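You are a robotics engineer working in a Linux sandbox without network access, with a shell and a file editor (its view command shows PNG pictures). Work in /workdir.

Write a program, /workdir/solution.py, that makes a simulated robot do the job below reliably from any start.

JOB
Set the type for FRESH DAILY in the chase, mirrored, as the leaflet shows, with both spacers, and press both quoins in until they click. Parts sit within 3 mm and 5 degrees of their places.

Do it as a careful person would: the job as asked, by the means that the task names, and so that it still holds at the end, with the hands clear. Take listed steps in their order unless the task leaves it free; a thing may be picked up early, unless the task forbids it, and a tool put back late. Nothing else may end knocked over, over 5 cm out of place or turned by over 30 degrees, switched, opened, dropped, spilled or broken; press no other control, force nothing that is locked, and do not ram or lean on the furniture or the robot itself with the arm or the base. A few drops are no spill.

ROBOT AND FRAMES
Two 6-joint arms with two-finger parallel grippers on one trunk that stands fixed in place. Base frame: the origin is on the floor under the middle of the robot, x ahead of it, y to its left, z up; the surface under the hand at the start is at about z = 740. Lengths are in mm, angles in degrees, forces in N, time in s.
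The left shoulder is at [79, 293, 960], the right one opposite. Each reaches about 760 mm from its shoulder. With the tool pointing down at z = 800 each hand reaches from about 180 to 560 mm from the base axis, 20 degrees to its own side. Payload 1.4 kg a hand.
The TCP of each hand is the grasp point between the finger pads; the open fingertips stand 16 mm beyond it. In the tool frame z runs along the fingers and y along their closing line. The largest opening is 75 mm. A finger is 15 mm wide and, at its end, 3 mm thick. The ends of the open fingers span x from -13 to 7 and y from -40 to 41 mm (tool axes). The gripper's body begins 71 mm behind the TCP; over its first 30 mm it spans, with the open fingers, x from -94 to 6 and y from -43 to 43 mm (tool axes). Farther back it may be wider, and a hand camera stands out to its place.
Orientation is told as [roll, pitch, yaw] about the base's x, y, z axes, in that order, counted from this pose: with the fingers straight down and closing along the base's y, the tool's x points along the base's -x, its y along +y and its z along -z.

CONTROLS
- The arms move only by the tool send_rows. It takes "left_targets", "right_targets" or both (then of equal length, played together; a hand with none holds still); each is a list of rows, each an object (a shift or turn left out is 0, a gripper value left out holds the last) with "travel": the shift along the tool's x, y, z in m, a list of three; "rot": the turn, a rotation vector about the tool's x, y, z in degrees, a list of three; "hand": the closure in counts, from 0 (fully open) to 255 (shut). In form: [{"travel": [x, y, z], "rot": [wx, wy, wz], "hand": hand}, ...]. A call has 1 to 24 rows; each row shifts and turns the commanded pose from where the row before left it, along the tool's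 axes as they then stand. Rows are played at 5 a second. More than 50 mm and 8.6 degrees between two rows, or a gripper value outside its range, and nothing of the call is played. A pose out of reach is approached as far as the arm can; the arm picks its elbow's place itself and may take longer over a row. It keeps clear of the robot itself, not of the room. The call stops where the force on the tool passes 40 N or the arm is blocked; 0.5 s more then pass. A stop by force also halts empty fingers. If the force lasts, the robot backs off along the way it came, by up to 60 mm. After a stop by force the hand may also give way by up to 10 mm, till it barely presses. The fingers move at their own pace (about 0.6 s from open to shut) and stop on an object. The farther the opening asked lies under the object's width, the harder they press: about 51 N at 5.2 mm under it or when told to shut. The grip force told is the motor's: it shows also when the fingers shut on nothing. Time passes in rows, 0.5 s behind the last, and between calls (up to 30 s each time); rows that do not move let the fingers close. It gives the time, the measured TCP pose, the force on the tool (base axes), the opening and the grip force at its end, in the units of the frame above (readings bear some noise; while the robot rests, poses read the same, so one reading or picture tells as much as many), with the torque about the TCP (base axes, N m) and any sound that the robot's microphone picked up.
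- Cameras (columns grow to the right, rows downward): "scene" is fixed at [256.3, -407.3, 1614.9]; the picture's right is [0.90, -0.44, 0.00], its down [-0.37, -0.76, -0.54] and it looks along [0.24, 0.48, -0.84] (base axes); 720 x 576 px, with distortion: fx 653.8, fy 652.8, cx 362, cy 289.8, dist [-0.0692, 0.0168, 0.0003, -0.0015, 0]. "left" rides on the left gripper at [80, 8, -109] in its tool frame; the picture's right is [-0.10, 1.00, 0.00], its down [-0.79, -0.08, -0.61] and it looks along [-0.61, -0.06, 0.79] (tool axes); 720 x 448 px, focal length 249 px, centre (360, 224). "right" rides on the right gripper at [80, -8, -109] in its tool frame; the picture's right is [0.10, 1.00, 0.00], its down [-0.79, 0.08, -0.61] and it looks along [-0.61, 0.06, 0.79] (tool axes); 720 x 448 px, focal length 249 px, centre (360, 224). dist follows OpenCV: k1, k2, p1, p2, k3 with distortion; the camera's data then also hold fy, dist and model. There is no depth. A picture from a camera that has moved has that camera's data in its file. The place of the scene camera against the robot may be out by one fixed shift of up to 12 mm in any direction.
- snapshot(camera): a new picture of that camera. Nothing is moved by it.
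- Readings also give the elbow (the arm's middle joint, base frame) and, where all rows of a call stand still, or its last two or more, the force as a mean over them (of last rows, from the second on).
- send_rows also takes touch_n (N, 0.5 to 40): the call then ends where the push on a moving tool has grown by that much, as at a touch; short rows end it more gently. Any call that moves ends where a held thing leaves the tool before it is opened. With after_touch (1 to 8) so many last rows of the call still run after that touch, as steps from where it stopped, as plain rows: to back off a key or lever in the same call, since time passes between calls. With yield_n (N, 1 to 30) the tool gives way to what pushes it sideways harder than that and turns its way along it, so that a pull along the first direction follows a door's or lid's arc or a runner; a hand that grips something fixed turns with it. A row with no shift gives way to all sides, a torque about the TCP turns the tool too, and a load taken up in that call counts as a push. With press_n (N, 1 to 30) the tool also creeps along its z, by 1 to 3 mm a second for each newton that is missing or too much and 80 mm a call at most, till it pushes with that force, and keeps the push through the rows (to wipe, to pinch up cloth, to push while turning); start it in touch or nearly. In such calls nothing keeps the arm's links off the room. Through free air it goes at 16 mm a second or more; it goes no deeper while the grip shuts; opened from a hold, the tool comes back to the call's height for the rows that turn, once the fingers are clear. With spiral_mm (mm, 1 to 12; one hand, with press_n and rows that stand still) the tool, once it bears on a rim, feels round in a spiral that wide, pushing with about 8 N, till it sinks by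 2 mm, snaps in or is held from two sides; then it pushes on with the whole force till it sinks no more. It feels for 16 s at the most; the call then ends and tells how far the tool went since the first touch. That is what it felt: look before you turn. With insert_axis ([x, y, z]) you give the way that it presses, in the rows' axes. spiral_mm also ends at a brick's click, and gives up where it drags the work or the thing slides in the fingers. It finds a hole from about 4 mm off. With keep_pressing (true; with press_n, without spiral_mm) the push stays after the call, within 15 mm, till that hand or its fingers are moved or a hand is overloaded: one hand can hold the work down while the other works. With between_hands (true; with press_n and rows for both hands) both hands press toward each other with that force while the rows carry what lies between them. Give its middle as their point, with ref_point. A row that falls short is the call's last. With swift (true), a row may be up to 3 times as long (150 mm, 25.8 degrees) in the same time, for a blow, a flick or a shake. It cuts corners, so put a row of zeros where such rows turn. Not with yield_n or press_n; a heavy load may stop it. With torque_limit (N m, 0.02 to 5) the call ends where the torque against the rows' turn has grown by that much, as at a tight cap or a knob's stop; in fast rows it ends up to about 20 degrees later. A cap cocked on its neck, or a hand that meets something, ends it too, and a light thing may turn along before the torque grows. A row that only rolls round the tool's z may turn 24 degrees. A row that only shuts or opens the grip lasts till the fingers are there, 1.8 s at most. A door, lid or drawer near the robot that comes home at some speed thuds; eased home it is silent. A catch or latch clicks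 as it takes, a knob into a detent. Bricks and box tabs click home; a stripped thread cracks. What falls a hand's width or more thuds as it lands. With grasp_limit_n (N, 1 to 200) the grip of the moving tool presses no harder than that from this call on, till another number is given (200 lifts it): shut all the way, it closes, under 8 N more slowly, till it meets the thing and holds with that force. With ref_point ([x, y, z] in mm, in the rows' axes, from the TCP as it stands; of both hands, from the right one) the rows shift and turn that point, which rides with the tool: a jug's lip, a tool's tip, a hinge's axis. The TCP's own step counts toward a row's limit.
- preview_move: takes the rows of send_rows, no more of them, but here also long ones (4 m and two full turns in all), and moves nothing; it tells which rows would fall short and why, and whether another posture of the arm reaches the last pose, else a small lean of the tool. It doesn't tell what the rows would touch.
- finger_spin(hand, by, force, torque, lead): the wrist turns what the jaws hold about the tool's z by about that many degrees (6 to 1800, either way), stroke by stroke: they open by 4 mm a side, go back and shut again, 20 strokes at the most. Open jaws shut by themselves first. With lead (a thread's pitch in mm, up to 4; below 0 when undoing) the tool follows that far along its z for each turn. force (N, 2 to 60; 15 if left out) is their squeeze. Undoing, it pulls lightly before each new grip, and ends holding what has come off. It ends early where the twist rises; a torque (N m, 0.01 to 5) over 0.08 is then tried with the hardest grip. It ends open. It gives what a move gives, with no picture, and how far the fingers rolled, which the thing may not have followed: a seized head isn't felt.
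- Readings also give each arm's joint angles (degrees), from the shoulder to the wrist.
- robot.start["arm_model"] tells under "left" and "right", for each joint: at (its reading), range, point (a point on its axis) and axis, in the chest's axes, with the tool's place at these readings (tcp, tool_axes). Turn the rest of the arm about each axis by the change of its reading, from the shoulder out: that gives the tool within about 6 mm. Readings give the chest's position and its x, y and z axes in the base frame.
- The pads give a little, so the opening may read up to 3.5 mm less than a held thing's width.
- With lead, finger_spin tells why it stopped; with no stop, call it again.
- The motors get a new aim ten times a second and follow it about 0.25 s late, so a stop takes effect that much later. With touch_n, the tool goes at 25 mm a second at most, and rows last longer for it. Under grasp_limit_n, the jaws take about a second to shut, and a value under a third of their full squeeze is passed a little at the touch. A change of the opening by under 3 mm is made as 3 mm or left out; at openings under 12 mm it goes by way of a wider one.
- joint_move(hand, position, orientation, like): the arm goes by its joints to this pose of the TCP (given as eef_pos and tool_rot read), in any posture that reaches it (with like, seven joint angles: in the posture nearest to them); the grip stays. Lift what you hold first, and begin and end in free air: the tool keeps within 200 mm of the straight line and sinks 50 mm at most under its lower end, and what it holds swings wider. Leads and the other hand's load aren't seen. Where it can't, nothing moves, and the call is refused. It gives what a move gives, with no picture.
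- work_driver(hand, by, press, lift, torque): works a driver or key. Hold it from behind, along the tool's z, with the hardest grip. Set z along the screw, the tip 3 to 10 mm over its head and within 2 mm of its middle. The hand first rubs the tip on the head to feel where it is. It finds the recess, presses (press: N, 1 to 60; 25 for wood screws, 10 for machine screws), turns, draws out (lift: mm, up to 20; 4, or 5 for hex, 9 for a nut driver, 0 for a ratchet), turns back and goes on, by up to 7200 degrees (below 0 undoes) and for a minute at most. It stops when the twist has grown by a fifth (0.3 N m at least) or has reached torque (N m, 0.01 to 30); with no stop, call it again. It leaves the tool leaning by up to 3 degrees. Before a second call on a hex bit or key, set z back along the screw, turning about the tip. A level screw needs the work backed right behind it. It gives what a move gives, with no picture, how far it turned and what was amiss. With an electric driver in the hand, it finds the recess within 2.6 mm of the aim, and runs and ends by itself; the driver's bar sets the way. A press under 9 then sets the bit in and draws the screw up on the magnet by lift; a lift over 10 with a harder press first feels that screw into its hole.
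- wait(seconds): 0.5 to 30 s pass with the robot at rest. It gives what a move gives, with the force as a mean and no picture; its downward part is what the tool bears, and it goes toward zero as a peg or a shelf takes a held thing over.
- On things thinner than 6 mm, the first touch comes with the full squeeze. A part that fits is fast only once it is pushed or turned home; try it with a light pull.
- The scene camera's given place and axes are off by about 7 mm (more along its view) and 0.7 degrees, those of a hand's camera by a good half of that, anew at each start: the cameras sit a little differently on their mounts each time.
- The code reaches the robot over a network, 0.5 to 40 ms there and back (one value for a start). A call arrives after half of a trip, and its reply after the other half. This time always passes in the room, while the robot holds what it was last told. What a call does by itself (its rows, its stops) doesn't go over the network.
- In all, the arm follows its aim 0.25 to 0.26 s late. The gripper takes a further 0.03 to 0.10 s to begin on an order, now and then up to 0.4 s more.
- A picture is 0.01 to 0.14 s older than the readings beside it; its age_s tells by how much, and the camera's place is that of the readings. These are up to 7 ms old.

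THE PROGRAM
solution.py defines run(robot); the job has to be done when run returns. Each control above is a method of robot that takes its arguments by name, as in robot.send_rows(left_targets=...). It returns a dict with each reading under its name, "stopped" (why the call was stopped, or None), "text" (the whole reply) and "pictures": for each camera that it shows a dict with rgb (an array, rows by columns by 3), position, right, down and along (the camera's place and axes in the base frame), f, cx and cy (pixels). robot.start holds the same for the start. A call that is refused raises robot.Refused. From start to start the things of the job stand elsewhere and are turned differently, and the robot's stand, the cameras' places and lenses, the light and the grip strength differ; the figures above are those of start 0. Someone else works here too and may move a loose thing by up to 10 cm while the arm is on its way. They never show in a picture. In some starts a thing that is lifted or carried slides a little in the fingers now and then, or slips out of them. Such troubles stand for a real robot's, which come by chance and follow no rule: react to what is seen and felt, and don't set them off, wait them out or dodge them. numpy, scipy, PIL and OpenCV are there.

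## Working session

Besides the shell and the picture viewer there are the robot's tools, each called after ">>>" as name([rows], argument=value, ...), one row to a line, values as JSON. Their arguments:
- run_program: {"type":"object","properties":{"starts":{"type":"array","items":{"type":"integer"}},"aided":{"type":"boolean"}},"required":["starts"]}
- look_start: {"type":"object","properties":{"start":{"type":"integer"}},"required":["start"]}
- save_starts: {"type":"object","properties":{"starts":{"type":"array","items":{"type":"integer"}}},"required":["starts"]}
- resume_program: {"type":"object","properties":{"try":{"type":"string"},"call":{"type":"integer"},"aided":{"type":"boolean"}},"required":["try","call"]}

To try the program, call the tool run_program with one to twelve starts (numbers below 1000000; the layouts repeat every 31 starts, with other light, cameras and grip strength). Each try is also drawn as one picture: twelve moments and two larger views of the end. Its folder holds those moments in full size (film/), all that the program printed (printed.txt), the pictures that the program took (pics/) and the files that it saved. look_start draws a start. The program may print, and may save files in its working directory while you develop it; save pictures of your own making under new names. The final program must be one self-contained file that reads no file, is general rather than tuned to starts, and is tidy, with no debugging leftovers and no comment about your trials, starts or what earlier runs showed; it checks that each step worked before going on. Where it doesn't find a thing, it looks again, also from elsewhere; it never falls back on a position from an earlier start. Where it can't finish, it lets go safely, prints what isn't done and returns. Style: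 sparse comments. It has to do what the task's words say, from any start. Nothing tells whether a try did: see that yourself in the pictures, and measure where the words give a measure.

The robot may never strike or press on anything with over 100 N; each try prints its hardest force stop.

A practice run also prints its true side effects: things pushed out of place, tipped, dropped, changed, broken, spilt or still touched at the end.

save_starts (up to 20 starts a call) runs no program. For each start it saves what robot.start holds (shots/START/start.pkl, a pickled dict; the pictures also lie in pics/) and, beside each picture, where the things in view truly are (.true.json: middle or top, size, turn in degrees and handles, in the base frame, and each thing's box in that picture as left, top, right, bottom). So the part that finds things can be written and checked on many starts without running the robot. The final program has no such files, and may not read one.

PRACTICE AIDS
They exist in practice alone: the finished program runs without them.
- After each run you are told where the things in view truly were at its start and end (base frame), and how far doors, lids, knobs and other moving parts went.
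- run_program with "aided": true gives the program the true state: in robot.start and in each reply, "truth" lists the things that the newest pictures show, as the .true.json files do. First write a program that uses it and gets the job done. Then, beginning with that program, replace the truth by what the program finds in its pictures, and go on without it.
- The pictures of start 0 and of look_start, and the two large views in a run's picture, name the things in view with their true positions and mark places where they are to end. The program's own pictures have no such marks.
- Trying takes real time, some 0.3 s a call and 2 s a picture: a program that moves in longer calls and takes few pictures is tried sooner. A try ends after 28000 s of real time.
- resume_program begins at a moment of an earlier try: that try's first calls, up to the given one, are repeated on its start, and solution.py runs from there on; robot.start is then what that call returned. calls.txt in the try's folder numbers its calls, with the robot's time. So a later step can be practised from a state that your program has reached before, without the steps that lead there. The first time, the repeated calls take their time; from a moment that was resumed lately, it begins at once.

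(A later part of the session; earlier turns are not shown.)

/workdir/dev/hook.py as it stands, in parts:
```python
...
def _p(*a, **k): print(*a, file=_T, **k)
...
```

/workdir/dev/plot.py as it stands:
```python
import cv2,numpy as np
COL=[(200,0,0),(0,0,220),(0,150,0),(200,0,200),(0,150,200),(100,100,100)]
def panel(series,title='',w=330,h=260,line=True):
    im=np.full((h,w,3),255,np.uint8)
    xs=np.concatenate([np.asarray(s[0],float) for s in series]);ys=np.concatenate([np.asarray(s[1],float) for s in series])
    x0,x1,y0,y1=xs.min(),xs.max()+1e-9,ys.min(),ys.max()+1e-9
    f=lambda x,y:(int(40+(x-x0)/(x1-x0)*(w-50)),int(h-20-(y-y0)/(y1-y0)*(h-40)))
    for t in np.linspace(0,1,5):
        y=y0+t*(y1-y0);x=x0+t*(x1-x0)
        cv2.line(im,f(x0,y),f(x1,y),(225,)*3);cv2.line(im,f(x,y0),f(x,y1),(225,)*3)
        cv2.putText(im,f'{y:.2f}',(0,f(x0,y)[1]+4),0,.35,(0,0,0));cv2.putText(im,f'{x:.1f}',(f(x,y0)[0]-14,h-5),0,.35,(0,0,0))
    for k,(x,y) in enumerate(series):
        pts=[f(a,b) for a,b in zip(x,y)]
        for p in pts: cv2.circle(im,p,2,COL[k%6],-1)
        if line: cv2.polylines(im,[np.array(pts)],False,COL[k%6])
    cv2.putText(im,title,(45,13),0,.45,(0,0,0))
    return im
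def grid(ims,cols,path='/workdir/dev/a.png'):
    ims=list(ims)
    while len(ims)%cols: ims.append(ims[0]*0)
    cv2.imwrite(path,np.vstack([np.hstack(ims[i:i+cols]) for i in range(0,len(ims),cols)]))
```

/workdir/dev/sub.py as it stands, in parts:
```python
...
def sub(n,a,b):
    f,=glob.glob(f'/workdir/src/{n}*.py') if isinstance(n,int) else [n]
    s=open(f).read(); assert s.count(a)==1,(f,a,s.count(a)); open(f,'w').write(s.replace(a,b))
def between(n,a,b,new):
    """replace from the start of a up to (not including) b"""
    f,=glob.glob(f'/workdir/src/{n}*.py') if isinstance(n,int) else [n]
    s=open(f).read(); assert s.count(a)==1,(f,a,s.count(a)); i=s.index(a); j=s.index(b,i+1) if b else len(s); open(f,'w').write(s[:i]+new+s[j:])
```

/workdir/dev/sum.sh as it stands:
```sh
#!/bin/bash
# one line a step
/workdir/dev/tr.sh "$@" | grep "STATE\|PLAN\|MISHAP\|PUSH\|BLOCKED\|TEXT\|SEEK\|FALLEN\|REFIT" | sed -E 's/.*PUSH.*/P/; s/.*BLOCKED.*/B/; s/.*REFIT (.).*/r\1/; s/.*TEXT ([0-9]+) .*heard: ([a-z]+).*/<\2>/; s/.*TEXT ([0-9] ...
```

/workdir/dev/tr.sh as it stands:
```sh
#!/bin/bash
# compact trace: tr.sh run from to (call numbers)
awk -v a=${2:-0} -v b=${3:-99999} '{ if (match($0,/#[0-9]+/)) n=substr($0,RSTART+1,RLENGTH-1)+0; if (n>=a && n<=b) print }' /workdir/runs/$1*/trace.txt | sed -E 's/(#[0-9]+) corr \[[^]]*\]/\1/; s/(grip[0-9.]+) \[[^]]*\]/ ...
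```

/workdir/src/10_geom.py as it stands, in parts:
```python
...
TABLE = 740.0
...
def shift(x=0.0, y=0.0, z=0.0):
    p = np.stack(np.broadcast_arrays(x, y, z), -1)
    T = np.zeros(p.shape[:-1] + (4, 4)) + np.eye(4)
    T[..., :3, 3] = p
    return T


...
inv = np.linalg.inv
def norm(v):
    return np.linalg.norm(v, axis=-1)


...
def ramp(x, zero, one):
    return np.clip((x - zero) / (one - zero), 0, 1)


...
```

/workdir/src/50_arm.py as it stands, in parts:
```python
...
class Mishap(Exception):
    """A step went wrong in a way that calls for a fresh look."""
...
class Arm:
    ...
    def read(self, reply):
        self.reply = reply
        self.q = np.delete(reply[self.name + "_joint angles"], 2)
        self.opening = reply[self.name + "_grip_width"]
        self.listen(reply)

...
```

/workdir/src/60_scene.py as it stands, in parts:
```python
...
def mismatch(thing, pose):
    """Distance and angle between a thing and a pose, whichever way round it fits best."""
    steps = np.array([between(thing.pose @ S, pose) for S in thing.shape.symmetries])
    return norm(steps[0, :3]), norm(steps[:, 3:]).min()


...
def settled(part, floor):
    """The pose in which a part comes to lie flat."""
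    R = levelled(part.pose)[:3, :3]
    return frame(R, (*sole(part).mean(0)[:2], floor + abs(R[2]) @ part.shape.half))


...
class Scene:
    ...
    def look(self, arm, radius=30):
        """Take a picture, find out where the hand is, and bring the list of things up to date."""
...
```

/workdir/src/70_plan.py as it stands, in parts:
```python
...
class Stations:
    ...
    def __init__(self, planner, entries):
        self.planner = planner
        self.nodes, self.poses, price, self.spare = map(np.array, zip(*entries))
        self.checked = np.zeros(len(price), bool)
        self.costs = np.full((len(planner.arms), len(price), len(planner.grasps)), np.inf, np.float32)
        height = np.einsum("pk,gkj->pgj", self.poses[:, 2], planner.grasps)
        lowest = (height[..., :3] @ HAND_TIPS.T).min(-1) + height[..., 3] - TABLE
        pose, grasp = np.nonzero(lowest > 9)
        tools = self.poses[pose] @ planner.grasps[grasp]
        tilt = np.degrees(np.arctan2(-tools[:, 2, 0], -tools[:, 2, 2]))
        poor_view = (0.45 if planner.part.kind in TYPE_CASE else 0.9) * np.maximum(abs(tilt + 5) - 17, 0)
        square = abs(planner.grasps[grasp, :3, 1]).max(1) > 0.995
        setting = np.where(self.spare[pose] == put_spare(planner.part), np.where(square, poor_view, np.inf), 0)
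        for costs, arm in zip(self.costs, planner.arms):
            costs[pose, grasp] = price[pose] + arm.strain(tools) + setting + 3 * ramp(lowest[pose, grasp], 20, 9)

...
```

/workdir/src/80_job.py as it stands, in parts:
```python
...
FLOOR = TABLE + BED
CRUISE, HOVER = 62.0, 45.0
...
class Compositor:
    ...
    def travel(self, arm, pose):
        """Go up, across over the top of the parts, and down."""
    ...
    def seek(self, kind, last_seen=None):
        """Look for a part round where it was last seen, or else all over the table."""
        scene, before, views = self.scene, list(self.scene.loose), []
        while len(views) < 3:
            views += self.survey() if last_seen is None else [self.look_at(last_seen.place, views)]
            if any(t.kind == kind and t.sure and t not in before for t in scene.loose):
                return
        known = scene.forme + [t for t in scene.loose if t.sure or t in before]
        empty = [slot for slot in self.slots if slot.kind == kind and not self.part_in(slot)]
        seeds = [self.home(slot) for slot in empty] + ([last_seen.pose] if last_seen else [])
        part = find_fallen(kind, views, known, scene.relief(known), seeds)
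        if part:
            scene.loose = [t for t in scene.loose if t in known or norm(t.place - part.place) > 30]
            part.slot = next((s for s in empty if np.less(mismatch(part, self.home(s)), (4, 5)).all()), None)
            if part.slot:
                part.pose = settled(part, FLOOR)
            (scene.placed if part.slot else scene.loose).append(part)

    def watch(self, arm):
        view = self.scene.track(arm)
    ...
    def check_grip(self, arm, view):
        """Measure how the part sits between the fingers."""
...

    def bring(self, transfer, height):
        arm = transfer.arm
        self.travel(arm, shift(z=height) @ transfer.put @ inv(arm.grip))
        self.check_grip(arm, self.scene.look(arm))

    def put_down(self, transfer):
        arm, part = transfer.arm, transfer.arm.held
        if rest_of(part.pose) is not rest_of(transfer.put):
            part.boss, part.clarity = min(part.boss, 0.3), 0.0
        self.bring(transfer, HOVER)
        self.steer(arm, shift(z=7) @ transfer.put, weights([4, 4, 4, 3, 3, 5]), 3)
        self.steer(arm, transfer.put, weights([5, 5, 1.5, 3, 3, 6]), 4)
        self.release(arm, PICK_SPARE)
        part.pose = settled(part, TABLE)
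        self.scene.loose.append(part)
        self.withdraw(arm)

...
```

```bash
cd /workdir && cat src/30_view.py src/40_find.py
```

```text
# ---------------------------------------------------------------- pictures and model fitting

TABLE_COLOUR = np.array([100.0, 60.0, 45.0], np.float32)
CONTRAST = np.array([[0.35, 0.45, 0.2], [0.9, -1.8, 0.9], [0.8, 0, -0.8]], np.float32) / TABLE_COLOUR


def tones(colour):
    """Redness, warmth and brightness of colours that are balanced on the table."""
    r, g, b = np.moveaxis(np.log(np.maximum(colour, 0) + 3), -1, 0)
    return r - 2 * g + b, r - b, g - np.log(63)


def likeness(tone, material):
    red, warm, light = tone
    if material == BARE:
        return ramp(abs(red - 0.25), 0.26, 0.12) * ramp(warm, 0.3, 0.5)
    if material == WOOD:
        return ramp(red, 0.22, -0.02) * ramp(warm, 0.2, 0.6)
    if material == RED:
        return ramp(red, 0.1, 0.7)
    if material == DARK:
        return ramp(red + warm, 0.85, 0.25) * ramp(light, 0.9, -0.1)
    if material == BRASS:
        return ramp(warm - red, 0, 0.33) * ramp(red + warm, 0.75, 0.35) * ramp(light, -1, 0.4)
    return ramp(light, -0.3, 0.8) * ramp(red + warm, 0.7, 0.25)


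def colour_balance(rgb):
    colour = cv2.blur(rgb.astype(np.float32), (3, 3))[::3, ::3].reshape(-1, 3)
    red, warm, _ = tones(colour)
    table = colour[(warm > 0.4) & (red > 0) & (red < 0.5)]
    return TABLE_COLOUR / np.median(table, 0) if len(table) > 500 else np.ones(3, np.float32)


def sample(image, pixels):
    grid = np.ascontiguousarray(pixels, np.float32).reshape(len(pixels), -1, 2)
    values = cv2.remap(image, grid, None, cv2.INTER_LINEAR, borderMode=cv2.BORDER_REPLICATE)
    return values.reshape(pixels.shape[:-1] + image.shape[2:])


def hidden(points, eye, solids, margin):
    """Which points lie behind or within the margin of the convex solids, seen from the eye."""
    result = np.zeros(len(points), bool)
    for planes in solids:
        at_eye = planes[:, :3] @ eye + planes[:, 3] - margin
        at_points = planes[:, :3] @ points.T + planes[:, 3:] - margin
        near = np.flatnonzero((at_points[at_eye > 0] < 0).all(0))
        if len(near):
            a, b = at_points[:, near], at_eye[:, None]
            crossing = a / (a - b + 1e-9)
            result[near] |= np.where(a > 0, crossing, 0).max(0) < np.where(b > 0, crossing, 1).min(0)
    return result


class View:
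    """A hand camera's picture and pose, and what rides with that hand."""

    def __init__(self, picture, balance=None):
        own = colour_balance(picture["rgb"])
        balance = own if balance is None else balance * own[1] / balance[1]
        self.image = cv2.GaussianBlur(picture["rgb"] * balance.astype(np.float32), (0, 0), 0.6)
        axes = np.array([picture["right"], picture["down"], picture["along"]]).T
        self._pose = frame(Rotation.from_matrix(axes).as_matrix(), picture["position"])
        self.focal = picture["f"]
        self.centre = np.array([picture["cx"], picture["cy"]]) - 0.5
        self.riders = []
        self.info = None

    @property
    def pose(self):
        return self._pose

    @pose.setter
    def pose(self, pose):
        for rider in self.riders:
            rider.pose = pose @ inv(self._pose) @ rider.pose
        self._pose = pose

    @property
    def place(self):
        return self.pose[:3, 3]

    def materials(self):
        tone = tones(self.image)
        return np.array([likeness(tone, material) for material in MATERIALS], np.float32)

    def project(self, points):
        local = (points - self.place) @ self.pose[:3, :3]
        return np.clip(local[..., :2] / np.maximum(local[..., 2:], 1e-3), -3, 3) * self.focal + self.centre

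    def ground(self, pixels, z):
        """The points at height z that these pixels show."""
        rays = (pixels - self.centre) / self.focal @ self.pose[:3, :2].T + self.pose[:3, 2]
        return self.place + rays * (z - self.place[2]) / np.minimum(rays[..., 2:], -0.05)

    def inside(self, pixels, border=3):
        return ((pixels > border) & (pixels < np.array(self.image.shape[1::-1]) - 1 - border)).all(-1)

    def sees(self, points, things=(), margin=1.0, own=None):
        flat = points.reshape(-1, 3)
        seen = self.inside(self.project(flat))
        for thing in (*self.riders, *things):
            if thing is not own:
                seen[seen] = ~hidden(flat[seen], self.place, thing.solids(), margin)
        return seen.reshape(points.shape[:-1])

    def shows(self, points, material):
        return likeness(tones(sample(self.image, self.project(points))), material)

    def sharpness(self, point):
        """Pixels to a level millimetre at the point, the worse way."""
        pixels = self.project(point + np.array([[0, 0, 0], [1, 0, 0], [0, 1, 0]]))
        return np.linalg.svd(pixels[1:] - pixels[0], compute_uv=False)[1]


class Outline:
    """The edges of one thing that one view shows."""

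    def __init__(self, view, thing, others):
        self.view, self.thing = view, thing
        shape, R = thing.shape, thing.pose[:3, :3]
        points = carry(thing.pose, shape.points)
        facing = np.einsum("nfk,nk->nf", shape.normals, (view.place - points) @ R) > 0
        case = facing @ [1, 2] - 1
        upward = shape.normals @ R[2]
        rows = np.arange(len(points))
        face = np.where(case == 2, upward.argmax(1), case)
        weight = np.where(case < 0, 0, shape.weights[rows, case])
        weight[(case == 2) & (upward.max(1) < 0.7)] = 0
        if thing.kind == "quoin":
            weight[upward[rows, face] < 0.3] *= 0.3  # its upright faces mirror the table
        keep = weight > 0
        if thing not in view.riders:
            keep[keep] = ~hidden(points[keep], view.place, thing.solids(), -0.3)
            keep[keep] = view.sees(points[keep], filter(self.may_hide, others), own=thing)
        points, rows, face, weight = points[keep], rows[keep], face[keep], weight[keep]
        self.points, self.tangents, self.material = shape.points[rows], shape.tangents[rows], shape.material[rows]
        self.crease = case[rows] == 2
        pixels = view.project(points)
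        run = view.project(points + self.tangents @ R.T) - pixels
        normal = unit(run)[:, ::-1] * [1, -1]
        first, second = (((view.project(points + 0.1 * shape.across[rows, f] @ R.T) - pixels) * normal).sum(1) * 10
                         for f in (face, 1 - face))
        self.outward = -np.sign(first)
        narrow = np.where(self.crease, np.minimum(abs(first), abs(second)), abs(first))
        clear = np.where((self.material == RED) | (thing in view.riders), 1, 0.1 + 0.9 * ramp(narrow, 1.5, 4))
        self.weight = weight * clear * np.minimum(1, norm(run))

    def may_hide(self, other):
        a, b = self.thing.place - self.view.place, other.place - self.view.place
        reach = norm(self.thing.shape.half) / norm(a) + norm(other.shape.half) / norm(b)
        return norm(unit(a) - unit(b)) < 1.1 * reach

    def lay(self):
        """Where the edges should be in the picture, and which way they run."""
        pixels = self.view.project(carry(self.thing.pose, self.points))
        run = unit(self.view.project(carry(self.thing.pose, self.points + 0.1 * self.tangents)) - pixels)
        self.normal = run[:, ::-1] * [1, -1] * self.outward[:, None]
        return pixels, run

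    def search(self, reach):
        """Find each edge in the picture within so many pixels of where it should be."""
        pixels, run = self.lay()
        offsets = np.arange(-reach - 2, reach + 2.1, 0.5)
        line = pixels[:, None] + self.normal[:, None] * offsets[:, None]
        profile = sum(sample(self.view.image, line + run[:, None] * along) for along in (-1.5, -0.5, 0.5, 1.5)) / 4
        contrast = profile @ CONTRAST.T
        slope = norm(contrast[:, 4:-2] - contrast[:, 2:-4])
        like = np.zeros(profile.shape[:2])
        for material in np.unique(self.material):
            like[self.material == material] = likeness(tones(profile[self.material == material]), material)
        light = np.log(contrast[..., 0] + 0.1)
        step = np.where(self.crease[:, None], (light[:, :-8] - light[:, 8:]) * (0.2 + like[:, :-8]),
                        like[:, :-8] - like[:, 8:] + 0.15 * like[:, :-8])
        before, peak, after = slope[:, :-2], slope[:, 1:-1], slope[:, 2:]
        quality = (peak >= before) * (peak > after) * np.sqrt(peak / (contrast[:, 4:-4, 0] + 0.3)) * np.clip(step, 0, 0.7)
        best = np.arange(len(pixels)), np.argmax(quality * np.exp(-(offsets[4:-4] / reach) ** 2), 1)
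        before, peak, after = before[best], peak[best], after[best]
        offset = offsets[4:-4][best[1]] + np.clip(0.25 * (after - before) / (2 * peak - before - after + 1e-6), -1, 1)
        self.found = pixels + self.normal * offset[:, None]
        self.trust = ramp(quality[best], 0.02, 0.2)

    def misses(self, points):
        return ((self.view.project(points) - self.found) * self.normal).sum(-1)


def adjust(views, things, others=(), reaches=(6, 4, 2.5, 1.5)):
    """Move the views and things that have info set until the things' edges lie on those in the pictures."""
    free = [x for x in (*views, *things) if x.info is not None]
    slot = {x: slice(6 * i, 6 * i + 6) for i, x in enumerate(free)}
    priors = {x: x.pose for x in free}
    outlines = []
    for count, reach in enumerate(reaches):
        if count in (0, len(reaches) - 2):
            outlines = [Outline(view, thing, [*things, *others]) for view in views for thing in things]
            outlines = [o for o in outlines if len(o.points)]
        for outline in outlines:
            outline.search(reach)
        for scale in (0.5, 0.3, 0.25) if free else ():
            H, g = np.zeros((6 * len(free),) * 2), np.zeros(6 * len(free))
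            for x in free:
                H[slot[x], slot[x]], g[slot[x]] = x.info, x.info @ between(priors[x], x.pose)
            for o in outlines:
                points = carry(o.thing.pose, o.points)
                miss, *nudged = o.misses(points + 0.01 * np.eye(4, 3, -1)[:, None])
                slope = (nudged - miss).T * 100
                weight = o.weight * o.trust / (1 + (miss / (scale * reach)) ** 2) ** 2 / max(1, reach / 3)
                parts = [(slot[x], sign * np.c_[slope, np.radians(np.cross(points - x.place, slope))])
                         for x, sign in ((o.thing, 1), (o.view, -1)) if x in slot]
                for a, A in parts:
                    g[a] += A.T @ (weight * miss)
                    for b, B in parts:
                        H[a, b] += A.T @ (weight[:, None] * B)
            step = -np.linalg.solve(H, g)
            for x in free:
                x.pose = moved(x.pose, step[slot[x]])
    for thing in things:
        own = [o for o in outlines if o.thing is thing]
        thing.seen = sum(o.weight.sum() for o in own)
        hits = sum(o.weight @ (np.exp(-o.misses(carry(thing.pose, o.points)) ** 2) * (o.trust > 0.15)) for o in own)
        thing.support = hits / max(thing.seen, 1e-6)
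    for x in free:
        x.info = None


# ---------------------------------------------------------------- finding things in a picture

PATCH = np.stack(np.meshgrid(np.arange(-24.0, 25), np.arange(-24.0, 25), 0.0), -1)[:, :, 0]
CELL = 10.0
CELLS = np.stack(np.meshgrid(np.arange(150, 900, CELL), np.arange(-520, 560, CELL), TABLE, indexing="ij"), -1)[:, :, 0]
YAWS = np.arange(0, 360, 6)
RESTS = [np.eye(4), turn("x", 90), turn("y", 90), turn("x", 180), turn("x", -90), turn("y", -90)]
LEVEL = stiffness([5, 5, 0.01, 0.01, 0.01, 10])


def rest_of(pose):
    return max(RESTS, key=lambda rest: rest[2, :3] @ pose[2, :3])


def levelled(pose):
    rest = rest_of(pose)
    return shift(*pose[:3, 3]) @ turn("z", heading((pose @ inv(rest))[:3, 0])) @ rest


def standard(values):
    return unit(values - values.mean(-1, keepdims=True))


def glyph_at(name, points):
    return sample(SHAPES[name].glyph, (points[..., :2] + 24) * 10).astype(np.float32)


def ink(view, points):
    """1 on a red stroke, 0 on wood and about a third on the table."""
    return ramp(tones(sample(view.image, view.project(points)))[0], -0.07, 0.8)


@functools.cache
def glyph_templates():
    templates = []
    for name, R in itertools.product(TYPE_CASE, turn("z", YAWS)[:, :3, :3]):
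        face = (abs(PATCH @ R) <= SHAPES[name].half).all(-1)
        templates.append(cv2.GaussianBlur(glyph_at(name, PATCH @ R) + 0.25 * ~face, (0, 0), 1.3).ravel())
    return standard(np.array(templates, np.float32))


def glyph_match(view, thing):
    """How well the red on a block's face agrees with its letter."""
    ray = (thing.place - view.place) @ thing.pose[:3, :3]
    depths = np.linspace(0, 0.7 * RELIEF, 3) / max(-ray[2], 0.3 * norm(ray))
    expected = np.max([glyph_at(thing.kind, PATCH + depth * ray) for depth in depths], 0)
    points = carry(thing.pose, PATCH + FACE * UP)
    block = hidden((points + 30 * unit(points - view.place)).reshape(-1, 3), view.place, thing.solids(), 0)
    expected = np.maximum(expected, 0.33 * ~block.reshape(expected.shape))
    expected = cv2.GaussianBlur(expected, (0, 0), max(0.6, norm(ray) / view.focal))
    face = (abs(PATCH) <= (19, 15, 0)).all(-1)
    return standard(expected[face]) @ standard(ink(view, points)[face])


def boss_evidence(view, quoin, rest):
    """Above zero where the brass boss shows on the face that is uppermost in this rest, below where that is plain."""
    *sides, top = abs(rest[:3, :3]) @ (quoin.shape.half - BOSS / 2 * UP)
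    face = quoin.pose @ shift(z=-BOSS / 2) @ inv(rest) @ shift(z=top) @ turn("z", 90 * np.argmax(sides))
    spots = carry(face @ shift(np.array([0, -0.6, 0.6]) * max(sides)), PATCH[22:27:2, 22:27:2].reshape(-1, 3))
    red, warm, _ = tones(sample(view.image, view.project(spots)).mean(1))
    yellow = (warm - red) / 2
    size = 18 * face[:3, 2] @ unit(view.place - face[:3, 3]) * view.focal / norm(view.place - quoin.place)
    return view.sees(spots).all() * ramp(size, 3, 10) * np.clip((yellow[0] - yellow[1:].mean()) / 0.12 - 1, -0.7, 2)


def paint(image, points, value):
    cv2.fillConvexPoly(image, cv2.convexHull(np.int32(np.round(points))), float(value))


def patches(view, material, z, covers=()):
    """Outlines of the patches of a material outside the covers, as if they lay at height z."""
    mask = cv2.morphologyEx(np.uint8(view.materials[material] > 0.5), cv2.MORPH_CLOSE, np.ones((3, 3)))
    for corners in covers:
        if ((corners - view.place) @ view.pose[:3, 2]).min() > 10:
            paint(mask, view.project(corners), 0)
    for contour in cv2.findContours(mask, cv2.RETR_LIST, cv2.CHAIN_APPROX_SIMPLE)[0]:
        if cv2.contourArea(contour, oriented=True) < -20 and view.inside(contour, 0).all():
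            outline = view.ground(contour[:, 0], z)
            if view.sharpness(outline.mean(0)) > 0.35:
                yield outline


def rectangle(outline):
    """Middle, heading, length and width of the smallest rectangle round an outline."""
    middle, (a, b), angle = cv2.minAreaRect(outline[:, :2].astype(np.float32))
    return np.r_[middle, outline[0, 2]], angle + 90 * (b > a), max(a, b), min(a, b)


def lies_on_table(view, known, middle, yaw, length, width):
    ring = np.array([(x, y, 0) for x, y in arc(0, 0, 0.6 * length + 18, 0.6 * width + 18, 0, 345)])
    ring = carry(shift(*middle) @ turn("z", yaw), ring)
    return view.shows(ring, BARE).mean() > 0.15 + 0.35 * view.sees(ring, known).mean()


def fitted(view, thing, others, info=LEVEL):
    thing.info = info
    adjust([view], [thing], others, (4, 2.5, 1.5))
    thing.clarity = view.sharpness(thing.place)
    thing.score = glyph_match(view, thing) * (0.8 + 0.2 * thing.support) if thing.kind in TYPE_CASE else thing.support
    if thing.kind == "quoin" and thing.pose[2, 2] < 0.5:
        thing.score *= 1 - 0.5 * ramp(boss_evidence(view, thing, rest_of(thing.pose)), 0, 1) - 0.2 * abs(thing.pose[2, 0])
    return thing


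def letter_guesses(view, middle):
    middles = middle + PATCH[20:29:2, 20:29:2].reshape(-1, 3)
    seen = standard(ink(view, middles[:, None] + PATCH.reshape(-1, 3)))
    scores = (glyph_templates() @ seen.T).reshape(len(TYPE_CASE), -1)
    for index in np.argsort(-scores.max(1))[:3]:
        if scores[index].max() > max(0.55, scores.max() - 0.06):
            yaw, spot = divmod(scores[index].argmax(), len(middles))
            yield Thing(list(TYPE_CASE)[index], shift(*middles[spot, :2], TABLE + FACE) @ turn("z", YAWS[yaw]))


def bar_guesses(view, outline, kinds):
    for kind, rest in itertools.product(kinds, RESTS[:1 if "short spacer" in kinds else 3]):
        x, y, height = 2 * abs(rest[:3, :3]) @ SHAPES[kind].half
        z = TABLE + (height if kind == "quoin" else 0.7 * height)
        middle, yaw, length, width = rectangle(view.ground(view.project(outline), z))
        if abs(np.log((length + 2) / max(x, y))) < 0.22 and 0.65 * min(x, y) < width + 2 < 1.3 * min(x, y) + height:
            yield Thing(kind, shift(*middle[:2], TABLE + height / 2) @ turn("z", yaw + 90 * (y > x)) @ rest)


def unexplained(view, outline, things):
    return view.sees(outline, things, 2.5).mean() > 0.7


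def find_parts(view, known):
    """The loose parts in a view that are not among the known things."""
    found, covers = [], [carry(t.pose, corners) for t in known if t.kind == "chase" for corners in CHASE_AND_LUGS]
    for material, z, kinds in ((RED, 27, None), (BRIGHT, 15, ("quoin", "long spacer")), (DARK, 9, ("short spacer",))):
        for outline in patches(view, material, TABLE + z, covers if material == DARK else ()):
            box = rectangle(outline)
            if 18 < box[2] < 165 and box[3] < 45 and unexplained(view, outline, known + found) and lies_on_table(view, known, *box):
                guesses = bar_guesses(view, outline, kinds) if kinds else letter_guesses(view, box[0])
                best = max((fitted(view, guess, known) for guess in guesses), key=lambda t: t.score, default=None)
                if best and best.score > (0.3 if kinds else 0.5):
                    found.append(best)
    return found


def best_shift(view, things, others, radius):
    """The shift in pixels that best lays the things' outlines on the picture, their middle and the match."""
    outlines = [o for o in (Outline(view, thing, others) for thing in things) if len(o.points)]
    weight = sum(o.weight @ ~o.crease for o in outlines)
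    if weight < 8:
        return np.zeros(2), things[0].place, 0.0
    steps = np.arange(-radius, radius + 1, 2)
    shifts = np.stack(np.meshgrid(steps, steps), -1).reshape(-1, 2)
    total = np.zeros(len(shifts))
    for o in outlines:
        pixels, _ = o.lay()
        for material, sign in itertools.product(np.unique(o.material[~o.crease]), (1, -1)):
            rows = (o.material == material) & ~o.crease
            total += sign * o.weight[rows] @ sample(view.materials[material], (pixels - 2 * sign * o.normal)[rows, None] + shifts)
    best = np.argmax(total * (1 - 0.15 * (norm(shifts) / radius) ** 2))
    return shifts[best], np.vstack([carry(o.thing.pose, o.points) for o in outlines]).mean(0), total[best] / weight


def find_chase(view):
    guesses = []
    for outline in patches(view, BRIGHT, TABLE + BED):
        middle, yaw, length, width = rectangle(outline)
        if 125 < length < 225 and 65 < width < 140:
            guesses += [Thing("chase", shift(*middle[:2], TABLE) @ turn("z", yaw + half)) for half in (90, -90)]
    for guess in guesses:
        guess.info = stiffness([10, 10, 10, 4, 4, 10])
        adjust([view], [guess], reaches=(12, 8, 5, 3, 2, 1.5))
    return max((g for g in guesses if g.support > 0.5), key=lambda g: g.support, default=None)


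@functools.cache
def skin(kind):
    """Points all over a part, their normals and their materials."""
    shape, points, normals = SHAPES[kind], [], []
    for rest in RESTS:
        *sides, top = abs(rest[:3, :3]) @ shape.half
        for x, y in itertools.product(*(np.linspace(-h, h, 2 * round(h / 2.4) + 1)[1::2] for h in sides)):
            points.append((x, y, top) @ rest[:3, :3])
            normals.append(rest[2, :3])
    points, normals = np.array(points, np.float32), np.array(normals, np.float32)
    materials = np.full(len(points), shape.material[0])
    if kind in TYPE_CASE:
        materials[(normals[:, 2] > 0.5) & (glyph_at(kind, points) > 0)] = RED
    return points, normals, materials


def novelty(view, materials, known):
    """By material and pixel: above zero where it shows on nothing that is known, below where it does not show."""
    like = view.materials[materials]
    like = np.maximum(like, 0.65 * like.max(0))
    claimed = np.zeros(like.shape[1:], np.float32)
    for thing in known:
        if thing.shape.material[0] in materials or thing.kind == "chase" and BRIGHT in materials:
            paint(claimed, view.project(thing.corners()), 0.8)
    pixels = np.moveaxis(np.indices(claimed.shape)[::-1], 0, -1)
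    free = view.sees(view.ground(pixels, TABLE))
    return dict(zip(materials, (2 * like - 1) * (1 - claimed * (like > 0.5)) * free))


def find_fallen(kind, views, known, relief, seeds):
    """A part that may lie in any way and on anything. Its likeliest poses are bred from random ones and then fitted."""
    points, normals, materials = skin(kind)
    maps = [novelty(view, np.unique(materials), known) for view in views]
    random = np.random.default_rng(0)

    def height(spots):
        return sample(relief, spots[..., :2] - CELLS[0, 0, :2])

    def dropped(poses):
        spots = carry(poses.astype(np.float32), points)
        return shift(z=(height(spots) - spots[..., 2]).max(1)) @ poses

    def merit(poses):
        total, spots = 0.0, carry(poses.astype(np.float32), points)
        for view, by_material in zip(views, maps):
            eyes = carry(inv(poses), view.place[None])[:, 0]
            area = np.maximum(eyes @ normals.T, 0) / norm(eyes)[:, None] ** 3
            pixels = view.project(spots)
            for material, image in by_material.items():
                total += (area * sample(image, pixels))[:, materials == material].sum(1)
        return total

    places = [random.normal(seed[:3, 3], 25, (300, 3)) for seed in seeds]
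    for view, by_material in zip(views, maps):
        pixels = np.argwhere(cv2.erode(np.max(list(by_material.values()), 0), np.ones((5, 5))) > 0.25)[:, ::-1]
        spots = view.ground(pixels, TABLE + 18)
        spots = random.permutation(spots[norm(spots - view.place) < 2 * (view.place[2] - TABLE)])[:30000]
        if len(spots):
            places.append(spots[height(spots) < TABLE + 50][:700])
    if not places:
        return None
    places = np.vstack(places)
    guesses = list(seeds)
    for rest in RESTS[:6 if kind in TYPE_CASE else 3]:
        poses = dropped(shift(*places.T) @ turn("z", random.uniform(0, 360, len(places))) @ rest)
        for spread in np.geomspace(1, 0.1, 9):
            best = poses[np.argsort(-merit(poses))[:40]]
            poses = np.repeat(best, 12, 0)
            steps = random.normal(size=(len(poses), 6)) * (8, 8, 0, 20, 20, 25) * spread
            steps[::2, 3:5] = 0
            poses[:, :3, :3] = Rotation.from_rotvec(steps[:, 3:], degrees=True).as_matrix() @ poses[:, :3, :3]
            poses = np.concatenate([best, dropped(shift(*steps.T[:3]) @ poses)])
        guesses += [*best[::13], *dropped(levelled(best[0])[None])]
    things = [Thing(kind, pose) for pose in guesses]
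    for thing in things:
        thing.info = LEVEL if thing.flat else stiffness([4, 4, 4, 10, 10, 10])
        adjust(views, [thing], known, (8, 5, 3, 2, 1.5))
    merits = merit(np.array([thing.pose for thing in things]))
    for thing, share in zip(things, merits / abs(merits).max()):
        thing.score = thing.support * ramp(thing.seen, 0, 40) + 0.4 * share + 0.06 * thing.flat
        thing.score += 0.1 * (kind in TYPE_CASE) * thing.pose[2, 2]
        thing.score += 0.2 * (kind == "short spacer") * abs(thing.pose[2, 2])  # it looks much the same on its side
        thing.clarity = max(view.sharpness(thing.place) for view in views)
    best = max(things, key=lambda thing: thing.score)
    return best if best.support > 0.35 and best.seen > 20 else None
```

```bash
cd /workdir && ls runs | tail -8; W=150 dev/sum.sh 024_start28 | grep -n -i -B3 -A6 "blocked" | cut -c1-170; cat dev/tplan.py | head -60
```

```text
023_start28
023_start3
024_start1
024_start22
024_start25
024_start28
024_start3
024_start6
13-323 H lw28 -10>-10 222,257>280,-10 ; rw36 10>10 280,-10>462,-11 
14-350 H rw36 10>10 276,-6>462,-11 
15-382 P P rS rl 
16:403 D lw27 41>41 598,168>310,-40 ; rw27 0>0 310,-40>408,-110 <423 stopped in row 4 (lhand): the arm was blocked (hand on something o> !! play stopped 
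17-428 D lw27 56/1>56 308,-40>310,-40 ; rw27 0>0 310,-40>408,-110 
18-442 D rw27 0>0 311,-37>408,-110 
19-484 A rw30 0>0 332,50>407,-81 rE 
20-523 I rw36 0>0 386,-328>407,-58 
21-558 L lw36 -10>-10 229,112>300,0 ; lw36 10>10 300,0>407,-39 
22-583 L lw36 10>10 302,1>407,-39 
from lib import *
import types
Arm.anchor=lambda s:None
for s in map(int,sys.argv[1:]) if sys.argv[1:] else range(31):
    robot=types.SimpleNamespace(start=pickle.load(open(f'shots/{s}/start.pkl','rb')))
    arms=[Arm(robot,h) for h in SIDE];sc=Scene();sc.loose=true_layout(s)
    P=[t.place+[200,170,-14] for t in sc.loose if t.kind=='P']+[t.place+[125,-235,-14] for t in sc.loose if t.kind=='T']
    c=P[0];sc.chase=Thing('chase',shift(*c))
    sc.bare=(CELLS[...,0]>c[0]-280)&(CELLS[...,1]>c[1]-290)&(CELLS[...,1]<c[1]+430)&(CELLS[...,0]<c[0]+np.where(abs(CELLS[...,1]-c[1])<210,150,280));sc.note_leaflet()
    out=[];t0=time.time();n=0
    for slot in layout():
        kind=slot.kind;part=next((t for t in sc.loose if t.kind==kind),None);goal=sc.chase.pose@slot.pose;pre=''
        if not part: continue
        r=Planner(sc,arms,part,goal).route();n+=len(r)
        if not r:
            r=Planner(sc,arms,part,goal).aside()
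            if r: pre='ASIDE'+describe(r[0],part.pose)+',';part.pose=r[0].put;r=Planner(sc,arms,part,goal).route()
        out.append(kind[0]+' '+pre+(','.join(map(describe,r,[part.pose]+[levelled(t.put) for t in r]))+('v%d'%round(r[-1].put[2,3]-goal[2,3]) if r[-1].put[2,3]>goal[2,3]+3 else '') if r else 'NONE'))
        sc.loose.remove(part);part.pose=goal;sc.placed.append(part)
    print(s,c[:2],n,'%.0fs'%(time.time()-t0),' '.join(out),flush=True)
```

```bash
cd /workdir && cat dev/build.sh; cat dev/hooks.py 2>/dev/null | head -120; cat dev/sum.sh
```

```text
#!/bin/bash
# usage: build.sh [maxcalls] [extra.py]   (no args: final program)
cd /workdir
python3 - "$@" <<'P'
import glob,sys
s='\n\n'.join(open(f).read().strip('\n')+'\n' for f in sorted(glob.glob('src/*.py')))
if sys.argv[1:]:
    s+=f'\n_MAXCALLS = {sys.argv[1]}\n'+open('dev/hook.py').read()+''.join(open(f).read() if f.endswith('.py') else '\n_RESUME=(%r,%s)\n'%tuple(f.split(':')) for f in sys.argv[2:])
open('solution.py','w').write(s);compile(s,'s','exec');print(s.count('\n'),'lines')
P
#!/bin/bash
# one line a step
/workdir/dev/tr.sh "$@" | grep "STATE\|PLAN\|MISHAP\|PUSH\|BLOCKED\|TEXT\|SEEK\|FALLEN\|REFIT" | sed -E 's/.*PUSH.*/P/; s/.*BLOCKED.*/B/; s/.*REFIT (.).*/r\1/; s/.*TEXT ([0-9]+) .*heard: ([a-z]+).*/<\2>/; s/.*TEXT ([0-9]+) (.{0,70}).*/<\1 \2>/; s/.*MISHAP in (.{0,60}).*/!! \1/; s/ from \[([-0-9]+)[.0-9]* ([-0-9]*)[.0-9]* [^]]*\] to \[([-0-9]+)[.0-9]* ([-0-9]*)[.0-9]* [^]]*\]/ \1,\2>\3,\4/g; s/PLAN //; s/ tilt / /g; s/right /r/g; s/left /l/g; s/\/0//g' | paste -sd' ' | sed 's/STATE /\n/g' | uniq | cut -c1-${W:-200}
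```

```bash
cd /workdir && cat dev/hook.py | head -120; cat dev/sub.py; nproc
```

```text
# ---- development hooks
import pickle, time, traceback
np.set_printoptions(suppress=True, precision=1, linewidth=220)
_T = open('trace.txt', 'w', buffering=1); _V = []; _J = []; _N = [0]; _C = []
def _p(*a, **k): print(*a, file=_T, **k)
def _wrap(cls, name, before=None, after=None):
    f = getattr(cls, name)
    def g(*a, **k):
        s = before(*a, **k) if before else None
        try: r = f(*a, **k)
        except Mishap as e:
            if not hasattr(e, 'seen'): e.seen = 1; _p('  MISHAP in', name, e)
            raise
        try:
            if after: after(r, s, *a, **k)
        except Exception as e: _p('HOOK', name, e)
        return r
    setattr(cls, name, g)
def _rel(sc, t):
    T = inv(sc.chase.pose) @ t.pose; T = min((T @ S for S in t.shape.symmetries), key=lambda M: -np.trace(M))
    d = between(np.eye(4), T); d[2] -= BED + t.shape.half[2]; return d
def _rec(tag):
    def f(view, s, sc, arm, *a):
        _V.append(dict(n=_N[0], tag=tag, arm=arm.name, pose=view.pose, q=arm.q, mount=arm.mount, opening=arm.opening, hand=view.riders[0].pose, balance=arm.balance,
                       things=[(t.kind, t.pose, t.support, t.seen) for t in sc.things], nforme=len(sc.forme), held=arm.held and (arm.held.kind, arm.held.pose), truth=_N[1:]))
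        if tag == 'look': _p(f'  #{_N[0]} look {arm.name} t={arm.reply["clock"]:.0f} corr', between(s, arm.pose), ' '.join(f'{t.kind[0]}{t.support*10:.0f}' for t in sc.in_view(view) + sc.forme[:1]), 'n', len(sc.loose))
        else: _p(f'    #{_N[0]} corr', between(s, arm.pose), f'ch{sc.chase.support:.2f}/{sc.chase.seen:.0f}', end='' if arm.held else '\n')
    return f
_wrap(Scene, 'look', lambda sc, arm, *a: arm.pose, _rec('look'))
_wrap(Scene, 'track', lambda sc, arm: arm.pose, _rec('track'))
def _grip(r, s, c, arm, view):
    _V[-1]['held'] = (arm.held.kind, arm.held.pose); d = between(s, arm.grip)
    _p(f' grip{arm.held.support:.2f}', d[[0, 2, 4]], 'at', _rel(c.scene, arm.held), 'F', np.array(arm.reply[arm.name + '_force']).round())
_wrap(Compositor, 'check_grip', lambda c, arm, view: arm.grip, _grip)
_wrap(Compositor, 'steer', None, lambda r, s, c, arm, target, *a, **k: _p(f'   steer miss {r:.1f}', between(arm.held.pose if arm.held else arm.pose @ TIP, target)))
_wrap(Arm, 'jog', lambda arm, *a, **k: arm.q, lambda r, s, arm, change: _p('      jog', change, arm.q - s))
_wrap(Arm, 'play', lambda arm, *a, **k: arm.q, lambda r, s, arm, cmds, **k: _J.append((_N[0], arm.name, s, np.array(cmds), arm.q, arm.neutral.copy(), arm.friction.copy(), np.r_[arm.reply[arm.name + '_force'], arm.reply[arm.name + '_moment']])))
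_wrap(Arm, 'push', None, lambda r, s, arm, f: _p('   PUSH', f, 'read', _J[-2][-1][:3], 'moved', between(forward(arm.side, _J[-2][2]), forward(arm.side, _J[-2][4]))))
_wrap(Doubt, 'blocked', None, lambda r, s, d, *a: _p('   BLOCKED', d.steps[d.costs.argmin()], round(d.costs.min())))
_wrap(Scene, 'measure_forme', None, lambda r, s, sc, *a: _p('SET', ' '.join(f'{t.kind[0]}{_rel(sc, t)[[0, 1, 5]]}{t.support*10:.0f}' for t in sc.placed)))
def _desc(t, pick):
    a, b = pick @ t.grasp, t.put @ t.grasp; f = lambda T: round(np.degrees(np.arctan2(-T[2, 0], -T[2, 2]))); l = lambda T: round(np.degrees(np.arccos(min(1, abs(T[2, :3]).max()))))
    return f"{t.arm.name} w{t.width} tilt {f(a)}/{l(pick)}>{f(b)}/{l(t.put)} from {pick[:3, 3]} to {t.put[:3, 3]}"
_wrap(Planner, 'route', None, lambda r, s, p: _p('PLAN', p.part.kind, ' ; '.join(map(_desc, r, [p.part.pose] + [levelled(t.put) for t in r]))))
_wrap(Planner, 'aside', None, lambda r, s, p: _p('PLAN ASIDE', p.part.kind, ' ; '.join(map(_desc, r, [p.part.pose] + [levelled(t.put) for t in r]))))
_wrap(Compositor, '__init__', None, lambda r, s, c, *a: _C.append(c))
class _P(pickle.Pickler):
    def persistent_id(s, o):
        if isinstance(o, _Robot): return 'robot'
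        if isinstance(o, Shape):
            for k, v in SHAPES.items():
                if v is o: return 'S' + k
        if isinstance(o, type) and globals().get(o.__name__) is o: return 'C' + o.__name__
class _U(pickle.Unpickler):
    def persistent_load(s, i): return s.robot if i == 'robot' else SHAPES[i[1:]] if i[0] == 'S' else globals()[i[1:]]
def _save(c, *a): _p(f'STATE {_N[0]}'); _P(open(f'state{_N[0]}.pkl', 'wb')).dump(c)
_wrap(Compositor, 'step', _save)
_wrap(Compositor, 'seek', lambda c, kind, last=None: _p('SEEK', kind, last and last.place))
_wrap(Scene, 'refit', lambda sc, v, t, b: (t.support, _rel(sc, t)), lambda r, s, sc, v, t, b: _p(f'  REFIT {t.kind} {s[0]:.2f}/{t.seen:.0f}', s[1][[0, 1, 5]], _rel(sc, t)[[0, 1, 5]]))
_ff = find_fallen
def find_fallen(*a):
    for v in a[1]: v.__dict__.pop('materials', None)
    _P(open(f'fallen{_N[0]}.pkl', 'wb')).dump((a, _N[1:])); r = _ff(*a)
    _p('FALLEN', _N[0], r and (r.kind, r.place, r.pose[2, :3], round(r.support, 2), round(r.seen))); return r
_RESUME = None
class _Stop(Exception): pass
class _Robot:
    def __init__(s, r): s.r = r; s.start = r.start; s.Refused = r.Refused
    def __getattr__(s, name):
        def f(**k):
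            if _N[0] >= _MAXCALLS: raise _Stop()
            _N[0] += 1; r = getattr(s.r, name)(**k)
            if 'truth' in r: _N[1:] = [r['truth']]
            if r['stopped'] or any(w in r['text'] for w in ('click', 'thud', 'sound', 'heard', 'out of reach')): _p('  TEXT', _N[0], r['stopped'], [l for l in r['text'].split('\n') if not l.startswith(('left_', 'right_', 'chest', 'clock'))])
            return r
        return f
_run = run
def run(robot):
    try:
        if _RESUME:
            u = _U(open('/workdir/runs/%s/state%d.pkl' % _RESUME, 'rb')); u.robot = _Robot(robot); c = u.load(); _N[0] = _RESUME[1]; _C.append(c); c.work()
        else: _run(_Robot(robot))
    except _Stop: print('stopped by limit')
    except Exception: e = "\n".join(l for l in traceback.format_exc().split("\n") if "^^" not in l and "~~" not in l); _p(e[-900:]); print(e[-200:])
    finally:
        pickle.dump(dict(V=_V, J=_J), open('log.pkl', 'wb')); print('cpu', round(time.process_time()))
import glob
def sub(n,a,b):
    f,=glob.glob(f'/workdir/src/{n}*.py') if isinstance(n,int) else [n]
    s=open(f).read(); assert s.count(a)==1,(f,a,s.count(a)); open(f,'w').write(s.replace(a,b))
def between(n,a,b,new):
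    """replace from the start of a up to (not including) b"""
    f,=glob.glob(f'/workdir/src/{n}*.py') if isinstance(n,int) else [n]
    s=open(f).read(); assert s.count(a)==1,(f,a,s.count(a)); i=s.index(a); j=s.index(b,i+1) if b else len(s); open(f,'w').write(s[:i]+new+s[j:])
2
```

```bash
cd /workdir && python3 - <<'E'
import sys
sys.path.insert(0,'dev')
from sub import *
sub(80,'''    def bring(self, transfer, height):
        arm = transfer.arm
        self.travel(arm, shift(z=height) @ transfer.put @ inv(arm.grip))
        self.check_grip(arm, self.scene.look(arm))
''','''    def bring(self, transfer):
        arm = transfer.arm
        self.travel(arm, shift(z=HOVER) @ transfer.put @ inv(arm.grip))
        self.check_grip(arm, self.scene.look(arm))
        if norm(between(inv(arm.grip), transfer.grasp)[3:]) > 8 and square(transfer.grasp):
            raise Mishap(f"{arm.held.kind} has turned in the fingers")
''')
import re
s=open('src/80_job.py').read()
s=s.replace('self.bring(transfer, HOVER)','self.bring(transfer)')
open('src/80_job.py','w').write(s)
E
grep -n "square" src/*.py
```

```text
src/50_arm.py:14:JOINT_STIFFNESS = np.array([80, 80, 80, 10, 10, 10]) * 1000 * np.radians(1) ** 2  # N mm a square degree
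src/70_plan.py:33:    """Grasps that are not square to the faces, which will do for a move across the table."""
src/70_plan.py:61:        square = abs(planner.grasps[grasp, :3, 1]).max(1) > 0.995
src/70_plan.py:62:        setting = np.where(self.spare[pose] == put_spare(planner.part), np.where(square, poor_view, np.inf), 0)
src/80_job.py:230:        squared = Rotation.align_vectors([(0, 1, 0)], [(grip @ transfer.grasp)[:3, 1]])[0].as_matrix()
src/80_job.py:231:        arm.held, arm.grip = part, frame(squared @ grip[:3, :3], grip[:3, 3])
src/80_job.py:244:        if norm(between(inv(arm.grip), transfer.grasp)[3:]) > 8 and square(transfer.grasp):
```

```bash
cd /workdir && python3 - <<'E'
import sys
sys.path.insert(0,'dev')
from sub import *
sub(80,'''        if norm(between(inv(arm.grip), transfer.grasp)[3:]) > 8 and square(transfer.grasp):''','''        if abs(between(inv(transfer.grasp), arm.grip)[4]) > 8:''')
sub(70,'np.nonzero(lowest > 9)','np.nonzero(lowest > 12)')
sub(70,'3 * ramp(lowest[pose, grasp], 20, 9)','3 * ramp(lowest[pose, grasp], 24, 12)')
sub('dev/hook.py',"lambda r, s, arm, f: _p('   PUSH'","lambda r, s, arm, f, *a: _p('   PUSH'")
sub(80,'''            if part.slot:
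                part.pose = settled(part, FLOOR)
''','''            if part.slot:
                part.pose = settled(part, FLOOR)
            elif max(mismatch(part, settled(part, TABLE))) < 4:
                part.pose = settled(part, TABLE)
''')
E
cd dev && (timeout 560 python3 tplan.py 0 1 2 3 4 5 6 7 8 9 10 11 12 13 14 15 > /tmp/p1.txt 2>&1 &) ; cd /workdir; ls shots | head -3; grep -n "chdir\|shots" dev/lib.py | head -3; cd dev; timeout 560 python3 tplan.py 16 17 18 19 20 21 22 23 24 25 26 27 28 29 30 > /tmp/p2.txt 2>&1; sleep 5; cat /tmp/p1.txt /tmp/p2.txt | cut -c1-40; grep -c . /tmp/p1.txt /tmp/p2.txt; grep -o ". NONE\|. ASIDE[^ ]*" /tmp/p1.txt /tmp/p2.txt
```

```text
0
1
10
28:        for t in json.load(open(f'/workdir/shots/{s%31}/pics/000_{c}.true.json'))['things']:
Traceback (most recent call last):
  File "/workdir/dev/tplan.py", line 5, 
    robot=types.SimpleNamespace(start=pi
                                        
FileNotFoundError: [Errno 2] No such fil
Traceback (most recent call last):
  File "/workdir/dev/tplan.py", line 5, 
    robot=types.SimpleNamespace(start=pi
                                        
FileNotFoundError: [Errno 2] No such fil
/tmp/p1.txt:5
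/tmp/p2.txt:5
```

```bash
cd /workdir && grep -n "turned in the fingers" -B2 src/80_job.py; grep -n "lowest" src/70_plan.py | cut -c1-150; export OMP_NUM_THREADS=1 OPENBLAS_NUM_THREADS=1; timeout 550 python3 dev/tplan.py $(seq 0 15) > /tmp/p1.txt 2>&1 & timeout 550 python3 /workdir/dev/tplan.py $(seq 16 30) > /tmp/p2.txt 2>&1; wait; cat /tmp/p1.txt /tmp/p2.txt | cut -c1-30 | paste -sd'|'; grep -o ". NONE\|. ASIDE[^ ]*" /tmp/p1.txt /tmp/p2.txt
```

```text
245-        self.check_grip(arm, self.scene.look(arm))
246-        if abs(between(inv(transfer.grasp), arm.grip)[4]) > 8:
247:            raise Mishap(f"{arm.held.kind} has turned in the fingers")
39:    """The pose, and the same leant over by these angles with its lowest point as high, each with a cost."""
56:        lowest = (height[..., :3] @ HAND_TIPS.T).min(-1) + height[..., 3] - TABLE
57:        pose, grasp = np.nonzero(lowest > 12)
64:            costs[pose, grasp] = price[pose] + arm.strain(tools) + setting + 3 * ramp(lowest[pose, grasp], 24, 12)
0 [545. -28.] 21 5s s l14:0,r1|1 [ 595. -128.] 21 4s s r14:20|2 [545.  72.] 18 3s s l14:20 l|3 [595. -28.] 21 4s s r14:20 l|4 [495.  22.] 17 3s s r14:10 l|5 [545. -28.] 18 4s s r14:10 l|6 [595. -78.] 22 4s s r14:20 l|7 [495.  22.] 17 4s s l14:20 l|8 [ 545. -128.] 19 4s s r14:10|9 [495. -28.] 18 3s s r14:10 l|10 [545. -28.] 19 4s s r14:10 |11 [545. -28.] 15 7s s r14:10 |12 [495.  22.] 17 3s s r14:10 |13 [545.  22.] 18 3s s r14:20 |14 [545. -78.] 18 4s s r14:10 |15 [ 495. -128.] 19 3s s l14:4|16 [545. -28.] 20 5s s r14:10 |17 [495.  22.] 18 3s s r14:10 |18 [445. -28.] 17 3s s r14:0 l|19 [ 495. -128.] 19 3s s r14:0|20 [595. -28.] 17 6s s r14:20 |21 [445. -28.] 16 3s s r14:10 |22 [445. -78.] 17 4s s r14:-10|23 [595. -28.] 20 4s s r14:20 |24 [595. -28.] 19 4s s r14:20 |25 [445.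  72.] 17 3s s l14:10 |26 [595. -28.] 18 4s s r14:20 |27 [545. -28.] 18 5s s r14:10 |28 [445. -78.] 23 5s s l14:41,|29 [ 595. -128.] 23 4s s r14:2|30 [ 445. -128.] 19 4s s r14:2
/tmp/p1.txt:q ASIDEr24:48,r24:27,r38:41>-37/12,r18:10
/tmp/p2.txt:q ASIDEr42:42,r38:41>-37/12,r18:34
```

```bash
cd /workdir && bash dev/build.sh 2000 && mkdir -p bak/025 && cp src/*.py bak/025/ && df -h /workdir | tail -1
```

```text
2149 lines
/dev/vda        252G  6.8G   75G   9% /
```

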